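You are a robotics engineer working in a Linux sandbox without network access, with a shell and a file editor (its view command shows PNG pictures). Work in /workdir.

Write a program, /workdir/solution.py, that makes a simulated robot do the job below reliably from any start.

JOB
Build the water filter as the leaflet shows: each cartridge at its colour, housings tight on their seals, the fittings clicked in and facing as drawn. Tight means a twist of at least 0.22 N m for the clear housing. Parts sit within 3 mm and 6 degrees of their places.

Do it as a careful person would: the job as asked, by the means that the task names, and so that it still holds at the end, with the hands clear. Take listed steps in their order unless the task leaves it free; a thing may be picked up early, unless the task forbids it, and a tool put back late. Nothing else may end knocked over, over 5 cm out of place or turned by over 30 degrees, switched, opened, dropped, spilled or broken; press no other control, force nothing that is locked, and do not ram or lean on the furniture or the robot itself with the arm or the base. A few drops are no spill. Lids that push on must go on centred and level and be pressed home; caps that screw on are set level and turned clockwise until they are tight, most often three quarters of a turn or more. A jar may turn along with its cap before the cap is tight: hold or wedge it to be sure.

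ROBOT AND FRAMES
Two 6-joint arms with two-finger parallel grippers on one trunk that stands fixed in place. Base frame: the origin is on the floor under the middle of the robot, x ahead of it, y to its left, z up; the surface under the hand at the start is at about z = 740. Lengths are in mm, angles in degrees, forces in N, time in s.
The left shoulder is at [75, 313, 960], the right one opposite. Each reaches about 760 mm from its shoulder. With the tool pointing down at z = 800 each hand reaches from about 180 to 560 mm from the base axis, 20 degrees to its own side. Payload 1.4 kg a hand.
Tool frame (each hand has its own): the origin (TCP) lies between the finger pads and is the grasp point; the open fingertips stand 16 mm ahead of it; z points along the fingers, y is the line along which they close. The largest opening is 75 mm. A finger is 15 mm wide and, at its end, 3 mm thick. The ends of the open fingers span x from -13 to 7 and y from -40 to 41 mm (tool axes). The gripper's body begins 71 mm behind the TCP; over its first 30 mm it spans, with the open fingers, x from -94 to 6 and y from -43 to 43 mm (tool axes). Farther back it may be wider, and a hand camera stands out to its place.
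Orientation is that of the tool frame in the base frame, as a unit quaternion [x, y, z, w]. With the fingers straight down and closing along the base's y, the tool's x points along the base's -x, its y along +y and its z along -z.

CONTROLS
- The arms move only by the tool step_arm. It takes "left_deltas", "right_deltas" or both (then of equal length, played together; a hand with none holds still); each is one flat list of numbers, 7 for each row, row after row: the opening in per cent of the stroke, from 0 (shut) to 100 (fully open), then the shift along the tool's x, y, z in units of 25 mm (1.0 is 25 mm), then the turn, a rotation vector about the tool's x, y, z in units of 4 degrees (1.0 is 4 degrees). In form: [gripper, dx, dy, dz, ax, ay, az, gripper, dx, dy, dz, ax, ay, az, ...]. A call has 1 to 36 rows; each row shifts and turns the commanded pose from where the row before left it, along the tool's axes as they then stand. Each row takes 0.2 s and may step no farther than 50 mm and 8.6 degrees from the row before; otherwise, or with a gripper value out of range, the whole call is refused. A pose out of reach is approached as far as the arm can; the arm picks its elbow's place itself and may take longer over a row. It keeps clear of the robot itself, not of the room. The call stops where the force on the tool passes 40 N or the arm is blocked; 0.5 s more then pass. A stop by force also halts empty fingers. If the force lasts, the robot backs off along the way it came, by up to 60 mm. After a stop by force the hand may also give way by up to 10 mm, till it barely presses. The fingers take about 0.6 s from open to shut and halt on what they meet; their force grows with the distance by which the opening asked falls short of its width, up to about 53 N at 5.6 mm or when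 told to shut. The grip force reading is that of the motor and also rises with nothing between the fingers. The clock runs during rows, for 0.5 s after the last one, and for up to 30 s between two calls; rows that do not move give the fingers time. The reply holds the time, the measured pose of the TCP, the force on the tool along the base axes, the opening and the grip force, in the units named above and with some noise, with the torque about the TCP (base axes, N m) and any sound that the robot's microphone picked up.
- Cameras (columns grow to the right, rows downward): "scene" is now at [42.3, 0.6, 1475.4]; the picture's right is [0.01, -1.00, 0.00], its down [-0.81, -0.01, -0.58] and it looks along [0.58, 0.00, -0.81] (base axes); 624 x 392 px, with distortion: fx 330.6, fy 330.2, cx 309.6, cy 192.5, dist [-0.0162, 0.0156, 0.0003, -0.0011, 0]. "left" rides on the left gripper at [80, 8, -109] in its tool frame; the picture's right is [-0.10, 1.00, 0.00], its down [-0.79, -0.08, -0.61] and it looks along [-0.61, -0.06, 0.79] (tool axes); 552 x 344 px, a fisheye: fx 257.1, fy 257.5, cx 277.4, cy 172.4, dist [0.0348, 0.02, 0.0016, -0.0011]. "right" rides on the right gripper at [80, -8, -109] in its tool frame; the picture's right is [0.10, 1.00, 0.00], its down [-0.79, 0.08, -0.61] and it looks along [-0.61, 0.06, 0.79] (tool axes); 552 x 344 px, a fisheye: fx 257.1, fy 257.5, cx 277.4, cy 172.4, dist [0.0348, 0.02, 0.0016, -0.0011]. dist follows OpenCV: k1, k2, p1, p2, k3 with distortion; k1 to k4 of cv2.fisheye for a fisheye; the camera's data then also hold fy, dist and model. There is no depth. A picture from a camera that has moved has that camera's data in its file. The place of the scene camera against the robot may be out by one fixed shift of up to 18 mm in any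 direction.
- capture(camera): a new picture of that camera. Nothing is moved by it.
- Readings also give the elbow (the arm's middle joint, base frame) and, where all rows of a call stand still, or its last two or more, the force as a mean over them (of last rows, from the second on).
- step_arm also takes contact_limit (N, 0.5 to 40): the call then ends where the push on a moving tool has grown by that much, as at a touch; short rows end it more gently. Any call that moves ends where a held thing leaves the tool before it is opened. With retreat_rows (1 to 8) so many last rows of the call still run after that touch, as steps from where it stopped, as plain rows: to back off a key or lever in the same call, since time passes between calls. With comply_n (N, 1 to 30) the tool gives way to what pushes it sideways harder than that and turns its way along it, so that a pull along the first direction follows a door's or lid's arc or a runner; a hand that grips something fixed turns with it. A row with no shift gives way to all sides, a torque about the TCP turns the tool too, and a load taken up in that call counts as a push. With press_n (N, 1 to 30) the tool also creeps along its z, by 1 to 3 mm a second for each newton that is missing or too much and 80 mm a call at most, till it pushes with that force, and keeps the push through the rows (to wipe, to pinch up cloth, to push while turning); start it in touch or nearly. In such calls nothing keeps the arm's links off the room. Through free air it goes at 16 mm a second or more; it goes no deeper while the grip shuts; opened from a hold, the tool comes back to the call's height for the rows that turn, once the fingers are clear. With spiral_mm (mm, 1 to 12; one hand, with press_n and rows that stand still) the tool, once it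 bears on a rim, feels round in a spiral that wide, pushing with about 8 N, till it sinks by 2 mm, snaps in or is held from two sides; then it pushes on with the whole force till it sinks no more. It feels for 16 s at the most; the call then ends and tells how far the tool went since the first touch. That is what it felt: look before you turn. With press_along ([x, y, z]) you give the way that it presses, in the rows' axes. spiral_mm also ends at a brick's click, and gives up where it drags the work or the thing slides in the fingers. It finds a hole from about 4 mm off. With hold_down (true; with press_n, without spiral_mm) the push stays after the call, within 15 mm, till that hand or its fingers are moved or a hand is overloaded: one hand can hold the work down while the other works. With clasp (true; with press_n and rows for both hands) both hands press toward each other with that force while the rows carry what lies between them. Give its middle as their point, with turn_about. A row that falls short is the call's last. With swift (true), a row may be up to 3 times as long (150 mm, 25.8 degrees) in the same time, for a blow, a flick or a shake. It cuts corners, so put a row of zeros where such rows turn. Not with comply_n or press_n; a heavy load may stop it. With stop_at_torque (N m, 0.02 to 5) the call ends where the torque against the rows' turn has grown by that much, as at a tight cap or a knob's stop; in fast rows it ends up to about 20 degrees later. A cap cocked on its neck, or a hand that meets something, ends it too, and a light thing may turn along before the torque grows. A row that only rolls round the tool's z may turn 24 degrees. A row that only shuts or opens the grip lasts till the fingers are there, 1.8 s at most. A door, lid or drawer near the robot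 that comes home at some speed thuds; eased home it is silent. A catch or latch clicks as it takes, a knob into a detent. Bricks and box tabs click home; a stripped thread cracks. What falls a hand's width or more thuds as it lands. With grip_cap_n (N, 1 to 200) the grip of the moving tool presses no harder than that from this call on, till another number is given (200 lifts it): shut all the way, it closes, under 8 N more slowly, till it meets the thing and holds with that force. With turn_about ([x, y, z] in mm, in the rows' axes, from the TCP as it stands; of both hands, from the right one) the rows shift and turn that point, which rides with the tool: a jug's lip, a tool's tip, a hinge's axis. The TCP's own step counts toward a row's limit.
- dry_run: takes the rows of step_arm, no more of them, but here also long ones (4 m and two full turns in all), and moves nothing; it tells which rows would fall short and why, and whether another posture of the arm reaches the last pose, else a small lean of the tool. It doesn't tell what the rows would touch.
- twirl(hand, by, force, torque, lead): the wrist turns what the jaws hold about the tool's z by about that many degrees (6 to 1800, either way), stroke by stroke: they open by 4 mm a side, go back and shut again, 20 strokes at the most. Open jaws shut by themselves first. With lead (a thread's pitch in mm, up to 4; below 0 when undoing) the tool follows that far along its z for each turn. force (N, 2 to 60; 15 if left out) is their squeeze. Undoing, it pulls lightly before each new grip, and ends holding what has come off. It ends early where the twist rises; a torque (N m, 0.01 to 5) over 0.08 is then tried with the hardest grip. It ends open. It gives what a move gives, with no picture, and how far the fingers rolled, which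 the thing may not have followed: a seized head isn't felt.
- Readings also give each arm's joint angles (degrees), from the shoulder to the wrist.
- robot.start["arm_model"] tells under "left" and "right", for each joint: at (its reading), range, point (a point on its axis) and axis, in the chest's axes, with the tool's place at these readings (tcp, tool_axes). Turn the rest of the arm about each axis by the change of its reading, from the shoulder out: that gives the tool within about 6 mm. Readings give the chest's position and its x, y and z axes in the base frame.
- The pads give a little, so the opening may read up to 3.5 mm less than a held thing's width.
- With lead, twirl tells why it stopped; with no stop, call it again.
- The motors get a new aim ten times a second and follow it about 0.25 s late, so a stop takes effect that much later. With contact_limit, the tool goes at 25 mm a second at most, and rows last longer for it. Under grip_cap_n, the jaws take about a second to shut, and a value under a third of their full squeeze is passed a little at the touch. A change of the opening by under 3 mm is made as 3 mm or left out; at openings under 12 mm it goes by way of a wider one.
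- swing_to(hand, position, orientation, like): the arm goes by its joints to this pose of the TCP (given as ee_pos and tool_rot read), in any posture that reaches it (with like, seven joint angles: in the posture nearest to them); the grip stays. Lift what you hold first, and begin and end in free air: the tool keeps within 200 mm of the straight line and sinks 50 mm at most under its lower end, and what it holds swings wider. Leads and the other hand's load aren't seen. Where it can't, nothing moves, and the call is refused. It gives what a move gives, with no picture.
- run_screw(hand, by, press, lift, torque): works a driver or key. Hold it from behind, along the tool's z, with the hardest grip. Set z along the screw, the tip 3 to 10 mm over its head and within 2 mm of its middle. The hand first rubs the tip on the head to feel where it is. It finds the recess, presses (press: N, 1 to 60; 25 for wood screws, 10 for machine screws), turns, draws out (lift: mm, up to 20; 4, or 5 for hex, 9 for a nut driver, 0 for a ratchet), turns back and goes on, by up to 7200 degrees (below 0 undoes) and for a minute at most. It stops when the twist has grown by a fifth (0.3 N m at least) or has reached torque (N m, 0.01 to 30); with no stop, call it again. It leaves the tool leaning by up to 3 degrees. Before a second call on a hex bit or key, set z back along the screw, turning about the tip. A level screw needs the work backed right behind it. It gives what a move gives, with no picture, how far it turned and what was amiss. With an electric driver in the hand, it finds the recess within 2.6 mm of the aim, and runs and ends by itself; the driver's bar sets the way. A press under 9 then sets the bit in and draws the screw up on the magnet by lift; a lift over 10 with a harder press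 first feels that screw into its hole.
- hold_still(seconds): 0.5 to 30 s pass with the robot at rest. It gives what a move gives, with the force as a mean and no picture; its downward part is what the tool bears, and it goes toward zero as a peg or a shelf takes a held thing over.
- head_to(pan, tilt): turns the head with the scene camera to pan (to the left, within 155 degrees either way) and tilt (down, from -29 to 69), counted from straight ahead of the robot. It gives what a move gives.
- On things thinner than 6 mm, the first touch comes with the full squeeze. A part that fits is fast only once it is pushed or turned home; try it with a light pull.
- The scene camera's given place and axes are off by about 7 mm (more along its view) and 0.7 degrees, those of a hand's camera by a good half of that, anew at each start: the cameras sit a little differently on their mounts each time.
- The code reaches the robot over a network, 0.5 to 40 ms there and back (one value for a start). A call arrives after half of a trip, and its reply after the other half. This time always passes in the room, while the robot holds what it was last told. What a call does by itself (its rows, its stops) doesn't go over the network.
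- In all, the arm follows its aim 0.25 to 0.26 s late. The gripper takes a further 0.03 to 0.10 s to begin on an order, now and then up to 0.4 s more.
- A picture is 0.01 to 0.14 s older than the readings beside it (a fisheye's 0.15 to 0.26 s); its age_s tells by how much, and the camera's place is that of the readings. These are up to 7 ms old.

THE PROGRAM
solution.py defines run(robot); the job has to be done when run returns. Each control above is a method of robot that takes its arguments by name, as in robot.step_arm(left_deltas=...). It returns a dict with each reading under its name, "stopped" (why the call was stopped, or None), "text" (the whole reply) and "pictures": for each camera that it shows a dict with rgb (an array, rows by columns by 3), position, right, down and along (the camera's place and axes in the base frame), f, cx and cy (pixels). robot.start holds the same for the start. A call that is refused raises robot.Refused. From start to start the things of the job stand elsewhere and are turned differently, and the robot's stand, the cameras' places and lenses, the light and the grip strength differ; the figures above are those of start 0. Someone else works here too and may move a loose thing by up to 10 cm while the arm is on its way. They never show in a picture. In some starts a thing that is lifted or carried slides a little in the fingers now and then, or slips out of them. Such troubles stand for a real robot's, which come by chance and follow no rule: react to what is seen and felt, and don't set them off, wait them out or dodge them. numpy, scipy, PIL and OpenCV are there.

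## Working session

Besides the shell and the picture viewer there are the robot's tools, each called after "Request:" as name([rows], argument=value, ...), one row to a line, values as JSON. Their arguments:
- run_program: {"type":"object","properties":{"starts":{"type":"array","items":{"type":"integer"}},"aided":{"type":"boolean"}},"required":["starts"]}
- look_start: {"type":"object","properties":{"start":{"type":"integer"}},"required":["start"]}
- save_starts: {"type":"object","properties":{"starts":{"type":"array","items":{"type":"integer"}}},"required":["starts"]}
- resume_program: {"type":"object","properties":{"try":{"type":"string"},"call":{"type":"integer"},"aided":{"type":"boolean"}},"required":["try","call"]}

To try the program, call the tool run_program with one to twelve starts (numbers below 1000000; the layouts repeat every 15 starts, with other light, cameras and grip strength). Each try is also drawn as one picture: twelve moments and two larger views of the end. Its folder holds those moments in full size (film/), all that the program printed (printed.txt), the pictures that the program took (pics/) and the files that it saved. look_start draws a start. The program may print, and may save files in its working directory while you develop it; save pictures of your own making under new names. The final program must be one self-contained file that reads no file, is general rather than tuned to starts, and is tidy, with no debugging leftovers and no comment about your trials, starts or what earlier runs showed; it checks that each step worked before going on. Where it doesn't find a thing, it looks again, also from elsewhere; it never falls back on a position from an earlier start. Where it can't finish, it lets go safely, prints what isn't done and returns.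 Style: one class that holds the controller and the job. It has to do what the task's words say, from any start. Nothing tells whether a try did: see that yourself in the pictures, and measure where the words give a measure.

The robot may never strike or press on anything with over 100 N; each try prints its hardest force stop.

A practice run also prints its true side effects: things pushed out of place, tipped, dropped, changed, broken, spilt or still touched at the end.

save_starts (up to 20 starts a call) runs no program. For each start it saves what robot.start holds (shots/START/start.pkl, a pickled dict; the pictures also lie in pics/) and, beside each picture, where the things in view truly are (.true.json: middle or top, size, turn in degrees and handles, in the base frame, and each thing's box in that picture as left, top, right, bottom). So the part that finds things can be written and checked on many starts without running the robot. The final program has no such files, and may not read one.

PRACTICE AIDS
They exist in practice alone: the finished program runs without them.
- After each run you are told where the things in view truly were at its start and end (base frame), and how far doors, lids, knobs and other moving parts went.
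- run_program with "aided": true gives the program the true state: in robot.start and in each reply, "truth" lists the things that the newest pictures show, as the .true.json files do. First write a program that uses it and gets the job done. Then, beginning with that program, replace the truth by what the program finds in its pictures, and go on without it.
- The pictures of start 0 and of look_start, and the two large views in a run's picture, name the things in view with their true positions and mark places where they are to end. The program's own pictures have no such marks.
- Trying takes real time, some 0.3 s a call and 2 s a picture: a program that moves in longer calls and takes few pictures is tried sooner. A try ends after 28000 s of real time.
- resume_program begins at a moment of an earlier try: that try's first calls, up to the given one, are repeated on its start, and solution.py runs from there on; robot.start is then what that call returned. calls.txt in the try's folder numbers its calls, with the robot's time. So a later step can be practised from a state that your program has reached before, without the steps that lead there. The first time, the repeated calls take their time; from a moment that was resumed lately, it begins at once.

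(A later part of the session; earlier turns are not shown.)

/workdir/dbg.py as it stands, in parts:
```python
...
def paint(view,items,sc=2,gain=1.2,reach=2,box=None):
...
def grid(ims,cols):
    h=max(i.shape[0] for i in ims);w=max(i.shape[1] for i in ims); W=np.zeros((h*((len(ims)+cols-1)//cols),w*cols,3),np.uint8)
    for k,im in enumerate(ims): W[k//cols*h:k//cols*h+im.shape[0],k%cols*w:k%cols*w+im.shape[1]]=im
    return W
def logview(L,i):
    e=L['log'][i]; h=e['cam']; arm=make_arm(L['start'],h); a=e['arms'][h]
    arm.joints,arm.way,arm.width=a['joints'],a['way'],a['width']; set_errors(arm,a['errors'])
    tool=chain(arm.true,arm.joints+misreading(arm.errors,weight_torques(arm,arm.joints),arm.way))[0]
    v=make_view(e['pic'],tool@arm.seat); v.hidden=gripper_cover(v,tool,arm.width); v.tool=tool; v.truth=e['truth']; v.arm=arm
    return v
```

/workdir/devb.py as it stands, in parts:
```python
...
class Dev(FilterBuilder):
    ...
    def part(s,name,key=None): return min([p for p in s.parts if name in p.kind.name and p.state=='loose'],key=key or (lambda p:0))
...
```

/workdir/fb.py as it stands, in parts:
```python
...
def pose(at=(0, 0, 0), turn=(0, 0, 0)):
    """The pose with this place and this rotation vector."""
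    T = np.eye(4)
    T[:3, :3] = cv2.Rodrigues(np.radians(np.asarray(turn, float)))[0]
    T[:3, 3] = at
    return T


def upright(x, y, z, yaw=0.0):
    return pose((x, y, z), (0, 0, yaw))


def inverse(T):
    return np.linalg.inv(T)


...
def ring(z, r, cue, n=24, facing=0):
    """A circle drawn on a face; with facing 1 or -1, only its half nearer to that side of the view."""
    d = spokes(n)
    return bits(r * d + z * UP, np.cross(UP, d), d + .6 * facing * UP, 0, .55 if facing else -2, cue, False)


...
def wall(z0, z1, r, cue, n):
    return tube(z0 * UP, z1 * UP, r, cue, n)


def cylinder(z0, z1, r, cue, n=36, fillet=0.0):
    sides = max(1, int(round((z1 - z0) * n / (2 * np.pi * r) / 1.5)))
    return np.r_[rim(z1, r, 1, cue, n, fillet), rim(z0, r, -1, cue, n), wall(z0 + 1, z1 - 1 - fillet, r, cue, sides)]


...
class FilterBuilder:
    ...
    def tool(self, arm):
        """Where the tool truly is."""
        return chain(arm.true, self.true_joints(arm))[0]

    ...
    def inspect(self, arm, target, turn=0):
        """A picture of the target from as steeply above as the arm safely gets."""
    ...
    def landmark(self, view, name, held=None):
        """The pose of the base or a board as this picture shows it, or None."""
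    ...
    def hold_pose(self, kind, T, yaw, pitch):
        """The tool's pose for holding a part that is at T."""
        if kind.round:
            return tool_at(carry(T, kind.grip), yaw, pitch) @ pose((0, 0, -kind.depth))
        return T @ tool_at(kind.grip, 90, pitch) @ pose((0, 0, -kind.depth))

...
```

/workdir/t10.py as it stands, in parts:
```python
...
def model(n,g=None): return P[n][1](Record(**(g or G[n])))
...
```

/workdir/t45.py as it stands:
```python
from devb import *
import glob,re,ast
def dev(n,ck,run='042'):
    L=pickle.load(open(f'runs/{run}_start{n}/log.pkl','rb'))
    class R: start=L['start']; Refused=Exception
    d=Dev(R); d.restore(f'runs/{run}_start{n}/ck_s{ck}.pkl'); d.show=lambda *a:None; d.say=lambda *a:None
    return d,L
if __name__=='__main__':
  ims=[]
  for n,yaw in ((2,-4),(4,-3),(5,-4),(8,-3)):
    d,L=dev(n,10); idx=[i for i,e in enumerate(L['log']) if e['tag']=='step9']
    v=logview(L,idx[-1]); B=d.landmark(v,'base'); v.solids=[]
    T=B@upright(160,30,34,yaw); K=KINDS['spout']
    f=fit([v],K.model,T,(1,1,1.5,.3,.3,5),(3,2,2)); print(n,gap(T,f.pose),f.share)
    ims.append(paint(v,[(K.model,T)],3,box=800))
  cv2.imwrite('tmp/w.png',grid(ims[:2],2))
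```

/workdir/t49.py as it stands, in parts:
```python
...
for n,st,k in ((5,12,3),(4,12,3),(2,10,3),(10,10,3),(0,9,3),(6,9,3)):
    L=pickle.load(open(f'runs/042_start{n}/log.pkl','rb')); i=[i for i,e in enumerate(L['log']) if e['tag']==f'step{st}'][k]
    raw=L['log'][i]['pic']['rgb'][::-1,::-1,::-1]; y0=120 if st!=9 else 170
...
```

View /workdir/tmp/w.png

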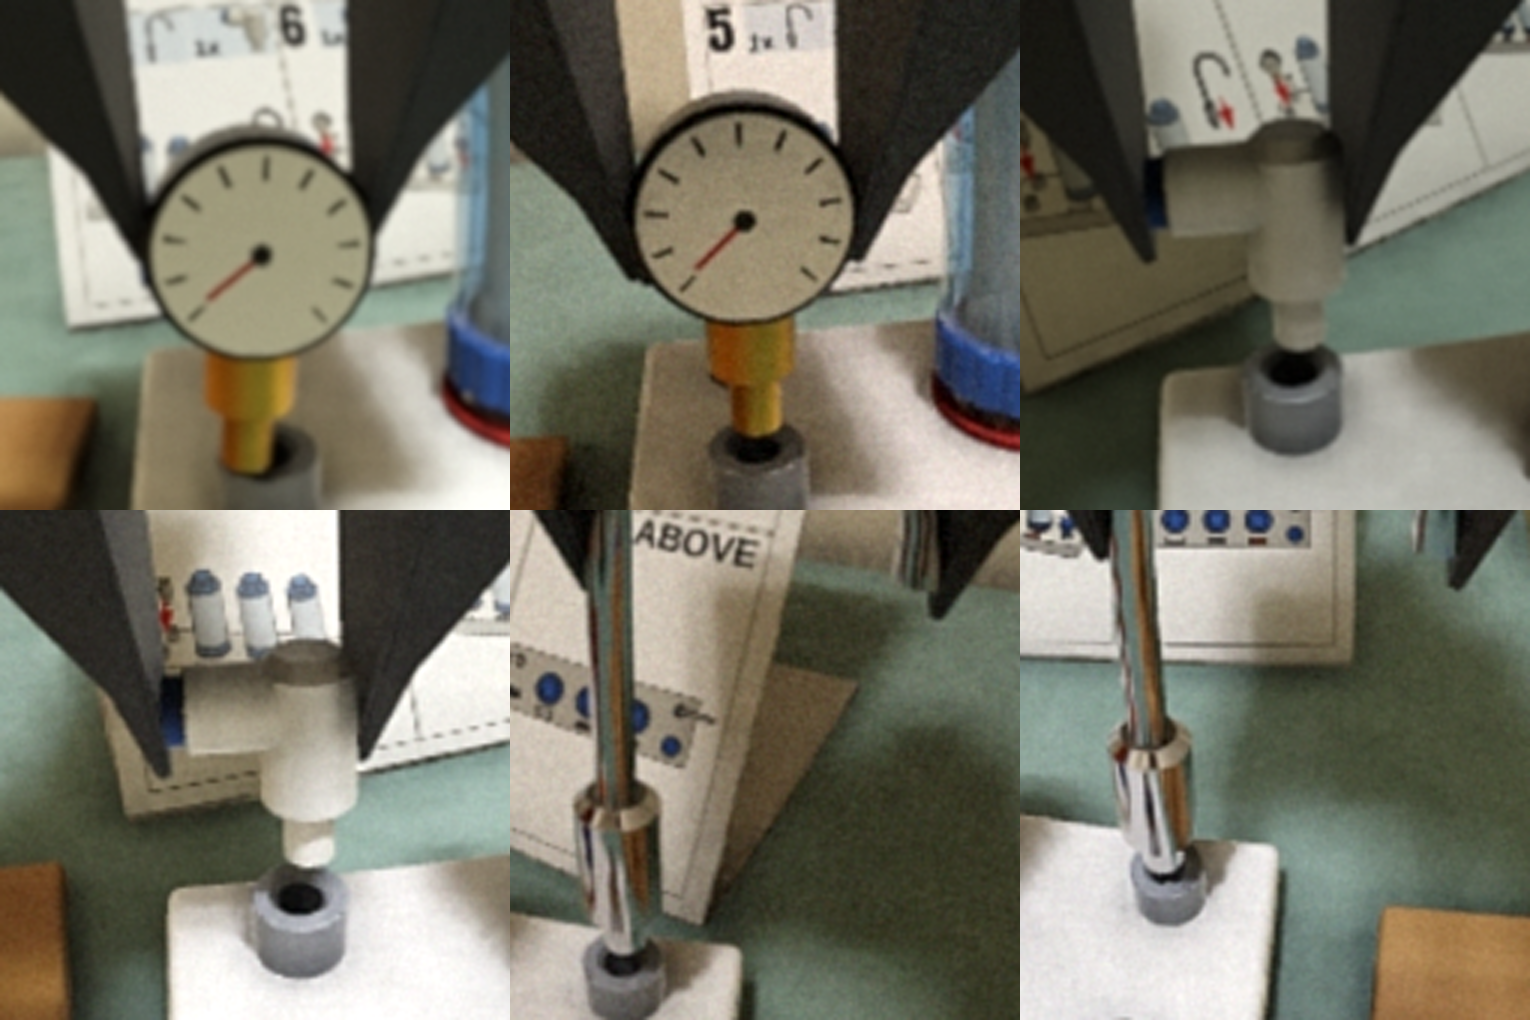

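```bash
cd /workdir && grep -E "seal lies|eased|COCK|over|DONE" runs/042_start3/out.txt | cut -c1-200 | head -24; grep -E "seal lies|eased|COCK" runs/042_start{4,10}/out.txt | cut -c1-200 | head -14; python - <<'E'
import cv2,glob
from dbg import *
fs=sorted(glob.glob('runs/042_start3/v*_seal.png')); print(fs)
ims=[cv2.imread(f)[250:600,330:780] for f in fs[:6]]
cv2.imwrite('tmp/w.png',grid(ims,3))
E
```

```text
[0] COCKING
[126] over [ -0.22   0.29  15.03  -0.55   0.47 -35.45] [([87.5, -1.4, 49.0], 1, -35)]
[134] seal lies 0.62 55 [ 0.4  -1.13  7.55 16.47  1.08 -0.36]
[144] eased [([85.4, -0.6, 40.0], 13, -34)] [ 2.  -1.7 -0.5]
[147] seal lies 0.31 77 [  -2.91    1.24   14.36    2.36   -0.05 -134.98]
[164] eased [([85.4, -0.6, 40.0], 13, -34)] [-1.9  2.1 -0.3]
[168] seal lies 0.32 77 [ -3.21   1.1   13.86   0.64   0.69 -90.  ]
[178] eased [([85.4, -0.6, 40.0], 13, -34)] [-2.8  1.   0.6]
[182] seal lies 0.51 52 [ 0.45 -0.19  6.41 13.72  2.29 45.02]
[192] eased [([85.4, -0.6, 40.0], 11, -35)] [ 1.3 -2.1 -0.4]
[194] DONE seal [([85.4, -0.6, 40.0], 11, -35)] 
[233] over [  0.28   0.13  16.34  -0.02  -0.63 -44.72] [([-0.7, -3.1, 51.0], 2, -42), ([85.4, -0.6, 40.0], 11, -35)]
[242] seal lies 0.68 50 [-0.1  -0.15  0.07 -0.39 -0.56 -0.  ]
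[242] DONE seal [([0.1, -1.0, 34.0], 0, -42), ([85.4, -0.6, 40.0], 11, -36)] 
runs/042_start4/out.txt:[0] COCKING
runs/042_start4/out.txt:[138] seal lies 0.64 54 [ 1.95 -3.14  8.87 19.58  1.28 45.33]
runs/042_start4/out.txt:[151] eased [([84.5, -0.2, 34.0], 0, -32)] [ 2.2 -1.4 -0.1]
runs/042_start4/out.txt:[154] seal lies 0.75 51 [ 0.28  0.09 -0.09 -1.52 -0.79 -0.  ]
runs/042_start4/out.txt:[203] seal lies 0.7 52 [ 0.62 -0.5   0.27 -0.   -0.86 -0.  ]
runs/042_start4/out.txt:[247] seal lies 0.71 50 [ 0.4  -0.04  0.23  0.19 -0.69 -0.  ]
runs/042_start10/out.txt:[0] COCKING
runs/042_start10/out.txt:[133] seal lies 0.58 55 [ 2.22 -2.5   8.16 18.19  1.01 45.27]
runs/042_start10/out.txt:[142] eased [([84.5, -0.2, 34.0], 0, -29)] [ 0.7 -1.2  0.8]
runs/042_start10/out.txt:[146] seal lies 0.68 50 [ 0.45  0.39  0.12 -0.53 -0.17 -0.  ]
runs/042_start10/out.txt:[190] seal lies 0.71 50 [ 0.63 -0.57  0.29  0.16 -0.   -0.  ]
runs/042_start10/out.txt:[238] seal lies 0.69 52 [-0.36 -0.13  0.16  0.29 -0.99 -0.  ]
['runs/042_start3/v031_seal.png', 'runs/042_start3/v032_seal.png', 'runs/042_start3/v033_seal.png', 'runs/042_start3/v034_seal.png', 'runs/042_start3/v039_seal.png']
```

View /workdir/tmp/w.png

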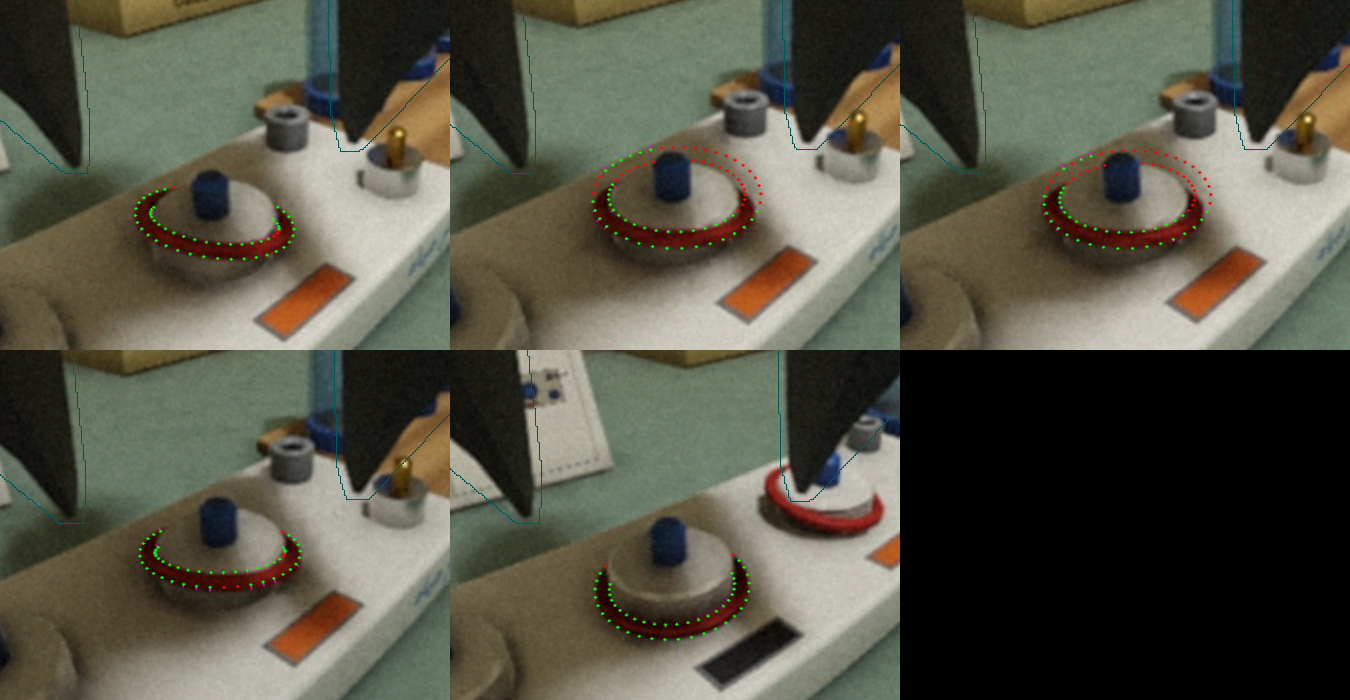

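```bash
cd /workdir && cat > t50.py <<'E'
from t45 import *
import sys
def elbow(r=9,top=41.5,b0=14.4,za=34.4,ra=8,x0=22.9,x1=26,rc=6.1,rs=4.7,s0=0,cue='any'):
    return np.r_[rim(top, r, 1, cue, 24), ring(top,r,'any',24,-1),wall(16, 40, r, "any", 8), rim(b0, r, -1, "any", 24),
                    put(pose((0, 0, za)) @ ACROSS, wall(11, 21, ra, "any", 4), cylinder(x0, x1, rc, "blue", 16))], np.r_[wall(1,10,rs,'any',3),rim(s0,rs,-1,'any',14)]
def gauge(rb=8.2,b0=14,zc=46,back=-8.3,R=19.4,front=8.7,Rf=18.3,rs=4.7,s0=0,dot=1.7):
    return np.r_[wall(15, 23, rb, "orange", 3),rim(b0,rb,-1,'orange',20),
                    put(pose((0, 0, zc)) @ FRONT, rim(back, R, -1, "dark"), wall(-7, 7, R, "dark", 4),
                        ring(front, Rf, "bright", 36),ring(front+.5,dot,'dark',6))], np.r_[wall(1,10,rs,'orange',3),rim(s0,rs,-1,'orange',14)]
name=sys.argv[1]; mk=globals()[name]; st={'elbow':10,'gauge':12}[name]; K=KINDS[name]
V=[];H=[];locs=[]
for n in (0,1,2,4,6,8,9,10,12):
    d,L=dev(n,st); idx=[i for i,e in enumerate(L['log']) if e['tag']==f'step{st}']; part=d.part(name)
    loc=inverse(d.things['left'])@part.pose; locs.append(gap(np.eye(4),loc))
    for i in idx[:2]:
        v=logview(L,i); B=d.landmark(v,'left'); v.solids=[]
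        T=B@upright(*loc[:2,3],14); T=fit([v],K.model,T,(2,2,.01,.01,.01,.01)).pose; V.append((v,T))
    for i in idx[2:4]:
        v=logview(L,i); pitch=np.degrees(np.arccos(-v.tool[2,2])); T=v.tool@inverse(d.hold_pose(K,np.eye(4),0,round(pitch,-1))); H.append((v,T))
    d,L=dev(n,st+1); v=logview(L,idx[-1]); B=d.landmark(v,'base'); v.solids=[]; V.append((v,B@upright(*SOCKETS[name],34)))
print(np.mean(locs,0),np.std(locs,0))
def score(m):
    m,s=m; fs=[fit([v],m,T,(1,1,.4,.2,.2,.3),(3,2,2)) for v,T in V]; hs=[fit([v],np.r_[m,s],T,(1.5,1,1.5,1,1,.5),(4,3,2,2)) for v,T in H]
    return np.mean([f.share for f in fs])+np.mean([f.share for f in hs]),np.mean([gap(T,f.pose) for f,(v,T) in zip(fs,V)],0)[:3],np.mean([gap(T,f.pose) for f,(v,T) in zip(hs,H)],0)[:3]
print('old',score((K.model,K.model[:0])))
import inspect
base={k:p.default for k,p in inspect.signature(mk).parameters.items()}
for it in range(2):
  for k in base:
    vals=('any','blue','bright') if k=='cue' else [round(base[k]+x*(1 if base[k]>12 or k in('s0','back','front') else .4)*(1,.5)[it],2) for x in (-2,-1,0,1,2)]
    sc=[score(mk(**{**base,k:x})) for x in vals]; j=int(np.argmax([s[0] for s in sc])); base[k]=vals[j]
    if it: print(k,vals,np.round([s[0] for s in sc],3).tolist(),*sc[j][1:])
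print(base)
m,s=mk(**base)
cv2.imwrite(f'tmp/w_{name}.png',grid([paint(v,[(mm,fit([v],mm,T,(1.5,1,1,.5,.5,.3),(4,3,2,2)).pose)],3.5 if name=='elbow' else 2.8,box=400) for v,T,mm in [(*V[3],m),(*V[4],m),(*V[5],m),(*H[3],np.r_[m,s])]],4))
E
python t50.py elbow & python t50.py gauge > tmp/g.txt; wait; cat tmp/g.txt; python -c "
import cv2,numpy as np
cv2.imwrite('/workdir/tmp/w.png',np.vstack([cv2.imread('/workdir/tmp/w_elbow.png'),cv2.imread('/workdir/tmp/w_gauge.png')]))"
```

```text
[-50.35  -1.32  14.45   0.08   0.06   0.22] [0.22 0.45 0.36 0.06 0.06 0.96]
old (np.float64(1.1556057227901715), array([ 0.09, -0.05, -0.  ]), array([ 0.81, -0.22, -0.25]))
r [8.6, 8.8, 9.0, 9.2, 9.4] [1.193, 1.22, 1.222, 1.194, 1.142] [ 0.06 -0.05 -0.  ] [ 0.66 -0.12 -0.28]
top [40.5, 41.0, 41.5, 42.0, 42.5] [1.112, 1.187, 1.222, 1.203, 1.136] [ 0.06 -0.05 -0.  ] [ 0.66 -0.12 -0.28]
b0 [13.4, 13.9, 14.4, 14.9, 15.4] [1.077, 1.141, 1.222, 1.237, 1.195] [-0.16 -0.03 -0.01] [ 0.16 -0.03 -0.05]
za [33.4, 33.9, 34.4, 34.9, 35.4] [1.163, 1.231, 1.237, 1.186, 1.102] [-0.16 -0.03 -0.01] [ 0.16 -0.03 -0.05]
ra [7.6, 7.8, 8.0, 8.2, 8.4] [1.174, 1.218, 1.237, 1.224, 1.186] [-0.16 -0.03 -0.01] [ 0.16 -0.03 -0.05]
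x0 [21.9, 22.4, 22.9, 23.4, 23.9] [1.199, 1.252, 1.237, 1.214, 1.197] [-0.19  0.02  0.01] [ 0.08 -0.02  0.01]
x1 [25.0, 25.5, 26.0, 26.5, 27.0] [1.193, 1.235, 1.252, 1.232, 1.197] [-0.19  0.02  0.01] [ 0.08 -0.02  0.01]
rc [5.3, 5.5, 5.7, 5.9, 6.1] [1.251, 1.254, 1.252, 1.25, 1.246] [-0.19  0.03  0.02] [ 0.1  -0.02 -0.  ]
rs [4.3, 4.5, 4.7, 4.9, 5.1] [1.217, 1.235, 1.254, 1.262, 1.253] [-0.19  0.03  0.02] [ 0.31 -0.01 -0.05]
s0 [0.0, 0.5, 1.0, 1.5, 2.0] [1.196, 1.227, 1.262, 1.269, 1.258] [-0.19  0.03  0.02] [-0.06  0.04 -0.03]
cue ('any', 'blue', 'bright') [1.269, 1.204, 1.212] [-0.19  0.03  0.02] [-0.06  0.04 -0.03]
{'r': 9.0, 'top': 41.5, 'b0': 14.9, 'za': 34.4, 'ra': 8.0, 'x0': 22.4, 'x1': 26.0, 'rc': 5.5, 'rs': 4.9, 's0': 1.5, 'cue': 'any'}
[50.2  -1.58 14.16 -0.14 -0.08  0.27] [0.28 0.42 0.3  0.11 0.09 0.2 ]
old (np.float64(1.6569641683025207), array([-0.03, -0.08,  0.03]), array([0.62, 0.12, 0.27]))
rb [7.8, 8.0, 8.2, 8.4, 8.6] [1.535, 1.576, 1.6, 1.601, 1.576] [ 0.08 -0.08  0.  ] [1.14 0.55 0.36]
b0 [13.0, 13.5, 14.0, 14.5, 15.0] [1.539, 1.569, 1.601, 1.599, 1.571] [ 0.08 -0.08  0.  ] [1.14 0.55 0.36]
zc [45.0, 45.5, 46.0, 46.5, 47.0] [1.546, 1.6, 1.601, 1.556, 1.478] [ 0.08 -0.08  0.  ] [1.14 0.55 0.36]
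back [-9.3, -8.8, -8.3, -7.8, -7.3] [1.6, 1.609, 1.601, 1.577, 1.542] [ 0.09 -0.08 -0.05] [1.16 0.55 0.33]
R [18.4, 18.9, 19.4, 19.9, 20.4] [1.374, 1.471, 1.609, 1.597, 1.445] [ 0.09 -0.08 -0.05] [1.16 0.55 0.33]
front [7.7, 8.2, 8.7, 9.2, 9.7] [1.51, 1.572, 1.609, 1.615, 1.593] [ 0.51 -0.09 -0.07] [1.3  0.54 0.31]
Rf [17.3, 17.8, 18.3, 18.8, 19.3] [1.127, 1.453, 1.615, 1.365, 1.07] [ 0.51 -0.09 -0.07] [1.3  0.54 0.31]
rs [4.3, 4.5, 4.7, 4.9, 5.1] [1.586, 1.607, 1.615, 1.608, 1.582] [ 0.51 -0.09 -0.07] [1.3  0.54 0.31]
s0 [-1.0, -0.5, 0.0, 0.5, 1.0] [1.544, 1.593, 1.615, 1.605, 1.577] [ 0.51 -0.09 -0.07] [1.3  0.54 0.31]
dot [1.3, 1.5, 1.7, 1.9, 2.1] [1.567, 1.603, 1.615, 1.599, 1.566] [ 0.51 -0.09 -0.07] [1.3  0.54 0.31]
{'rb': 8.4, 'b0': 14.0, 'zc': 46.0, 'back': -8.8, 'R': 19.4, 'front': 9.2, 'Rf': 18.3, 'rs': 4.7, 's0': 0.0, 'dot': 1.7}
```

View /workdir/tmp/w.png

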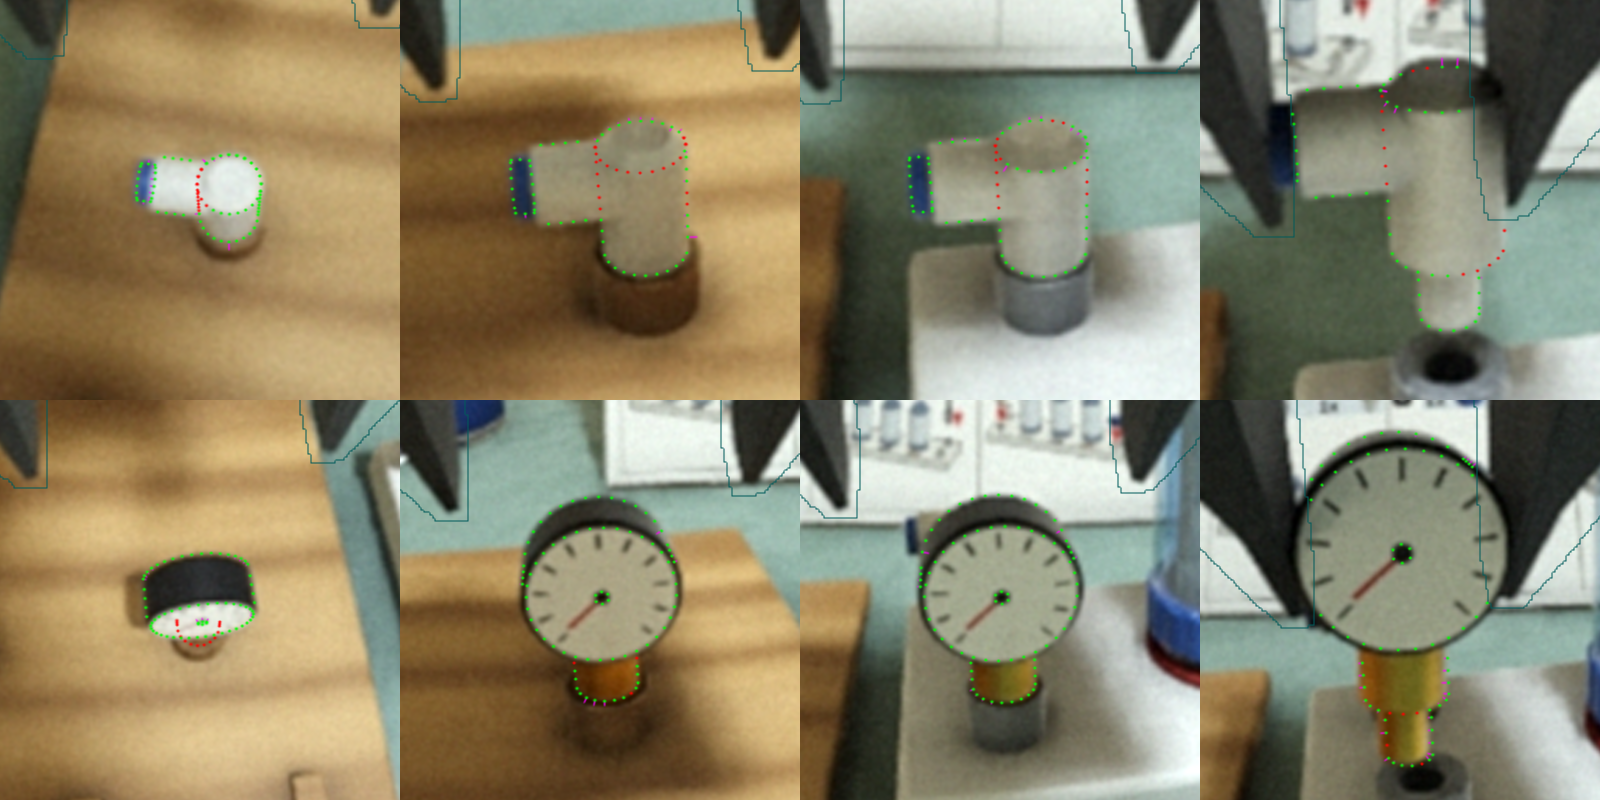

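```bash
cd /workdir && grep -rhoE "stopped in row [0-9]+ \([a-z]+ hand\): [^;]*" runs/*/out.txt runs/*/printed.txt 2>/dev/null | sed -E 's/stopped in row [0-9]+ //; s/[0-9.]+/N/g' | sort | uniq -c; grep -l "stroke " runs/*/out.txt | tail -3; f=$(grep -l "stroke " runs/*/out.txt | tail -1); grep -E "stroke|regrip" $f | head -24 | cut -c1-150; cat t28.py build.sh
```

```text
      4 (left hand): the force on the tool changed by as much as was asked
      4 (left hand): the held thing left the tool
      4 (right hand): the arm was blocked
      2 (right hand): the force on the tool changed by as much as was asked
      2 (right hand): the held thing left the tool
      1 (right hand): the torque grew by the amount asked
runs/027_start7/out.txt
runs/029_start7/out.txt
runs/031_start7/out.txt
[599] strokes right 44 83.46 -16.54
[610] regrip 0.99 [-0.67 -0.27 -1.05  0.15 -0.15  0.29] 32.7 [([-84.4, -0.6, 103.0], 0, 37), ([0.0, 0.0, 109.0], 0, 26)]
[617] stroke 99.57 99.57 0 [([-84.4, -0.6, 103.0], 0, 37), ([0.0, 0.0, 109.0], 0, -74)] 
[624] regrip 1.03 [-0.63  1.46  1.71  0.15  0.12  0.01] 32.7 [([-84.4, -0.6, 103.0], 0, 37), ([0.0, 0.0, 109.0], 0, -74)]
[632] stroke 99.81 199.39 0 [([-84.4, -0.6, 103.0], 0, 37), ([0.0, 0.0, 108.0], 0, -174)] 
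[641] regrip 0.47 [-0.93 -0.09  0.62  0.01  0.17  0.1 ] 32.9 [([-84.4, -0.6, 103.0], 0, 37), ([0.0, 0.0, 108.0], 0, -174)]
[649] stroke 99.29 298.67 0 [([-84.4, -0.6, 103.0], 0, 37), ([0.0, 0.0, 107.0], 0, 86)] 
[657] regrip 0.89 [-0.64 -0.48 -0.47  0.68  0.74  0.45] 32.9 [([-84.4, -0.6, 103.0], 0, 37), ([0.0, 0.0, 107.0], 0, 86)]
[667] stroke 99.45 398.13 0 [([-84.4, -0.6, 103.0], 0, 37), ([0.0, 0.0, 106.0], 0, -14)] 
[675] regrip 0.58 [-0.93  2.33 -1.6   0.6   0.54  0.31] 32.7 [([-84.4, -0.6, 103.0], 0, 37), ([0.0, 0.0, 106.0], 0, -15)]
[683] stroke 100.02 498.15 0 [([-84.4, -0.6, 103.0], 0, 37), ([0.0, 0.0, 105.0], 0, -116)] 
[700] regrip 1.23 [-1.04 -1.09 -1.22  0.03  0.35  0.19] 32.9 [([-84.4, -0.6, 103.0], 0, 37), ([0.0, 0.0, 105.0], 0, -116)]
[710] stroke 99.35 597.5 0 [([-84.4, -0.6, 103.0], 0, 37), ([0.0, 0.0, 104.0], 0, 145)] 
[718] regrip 0.4 [-0.65 -0.16 -1.44  0.92  0.46  0.52] 32.9 [([-84.4, -0.6, 103.0], 0, 37), ([0.0, 0.0, 104.0], 0, 145)]
[728] stroke 100.22 697.72 0 [([-84.4, -0.6, 103.0], 0, 37), ([0.0, 0.0, 104.0], 0, 45)] 
[737] regrip 0.98 [ 0.37  0.21 -0.17  1.36  0.3   0.42] 32.5 [([-84.4, -0.6, 103.0], 0, 37), ([0.0, 0.0, 104.0], 0, 44)]
[741] stroke 23.39 721.11 1 [([-84.4, -0.6, 103.0], 0, 37), ([0.0, 0.0, 103.0], 0, 20)] 
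[742] stroke 1.5 722.6 2 [([-84.4, -0.6, 103.0], 0, 37), ([0.0, 0.0, 103.0], 0, 19)] 
[789] strokes right 30 74.96 -25.04
[807] regrip 0.01 [-0.95  1.01  0.38  0.39  0.2   0.23] 32.5 [([-84.4, -0.6, 103.0], 0, 37), ([0.0, 0.0, 103.0], 0, 19), ([85.4, 0.6, 109.0], 0, 35)]
[815] stroke 99.61 99.61 0 [([-84.4, -0.6, 103.0], 0, 37), ([0.0, 0.0, 103.0], 0, 19), ([85.4, 0.6, 109.0], 0, -65)] 
[823] regrip 0.4 [-0.45  0.52 -0.44  0.1   0.12  0.17] 32.9 [([-84.4, -0.6, 103.0], 0, 37), ([0.0, 0.0, 103.0], 0, 19), ([85.4, 0.6, 109.0], 0, -65)]
[831] stroke 99.35 198.96 0 [([-84.4, -0.6, 103.0], 0, 37), ([0.0, 0.0, 103.0], 0, 19), ([85.4, 0.6, 108.0], 0, -165)] 
[839] regrip 1.0 [-0.08  0.84  0.3   0.13  0.19  0.01] 32.5 [([-84.4, -0.6, 103.0], 0, 37), ([0.0, 0.0, 103.0], 0, 19), ([85.4, 0.6, 108.0], 0, -165)]
from off import *
for n in range(15):
    o=Off(n); out=[]
    for k,(name,at) in enumerate(STEPS):
        kind=KINDS[name]; arm=o.arms[kind.hand]
        ps=[p for p in o.parts if p.kind is kind and p.state=='loose']
        if not ps: out.append('-'); continue
        p=min(ps,key=lambda p:abs(p.pose[1,3])); goal=o.things['base']@pose(at)
        try:
            w=o.plan(arm,p,goal); j=solve(arm.true,o.hold_pose(kind,goal,w.put,w.pitch),np.array([0,35,80,20,90,0.0]))[0]
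            out.append(f'{name[:2]} p{w.pitch} c{w.cost:.0f} j{j[2]:.0f}')
        except Trouble as e: out.append(f'{name[:2]} XXX')
        p.pose=goal; p.state='set'
    print(n,*out,sep='|')
#!/bin/bash
cd /workdir; cat src/[a-z]_*.py > fb.py
```

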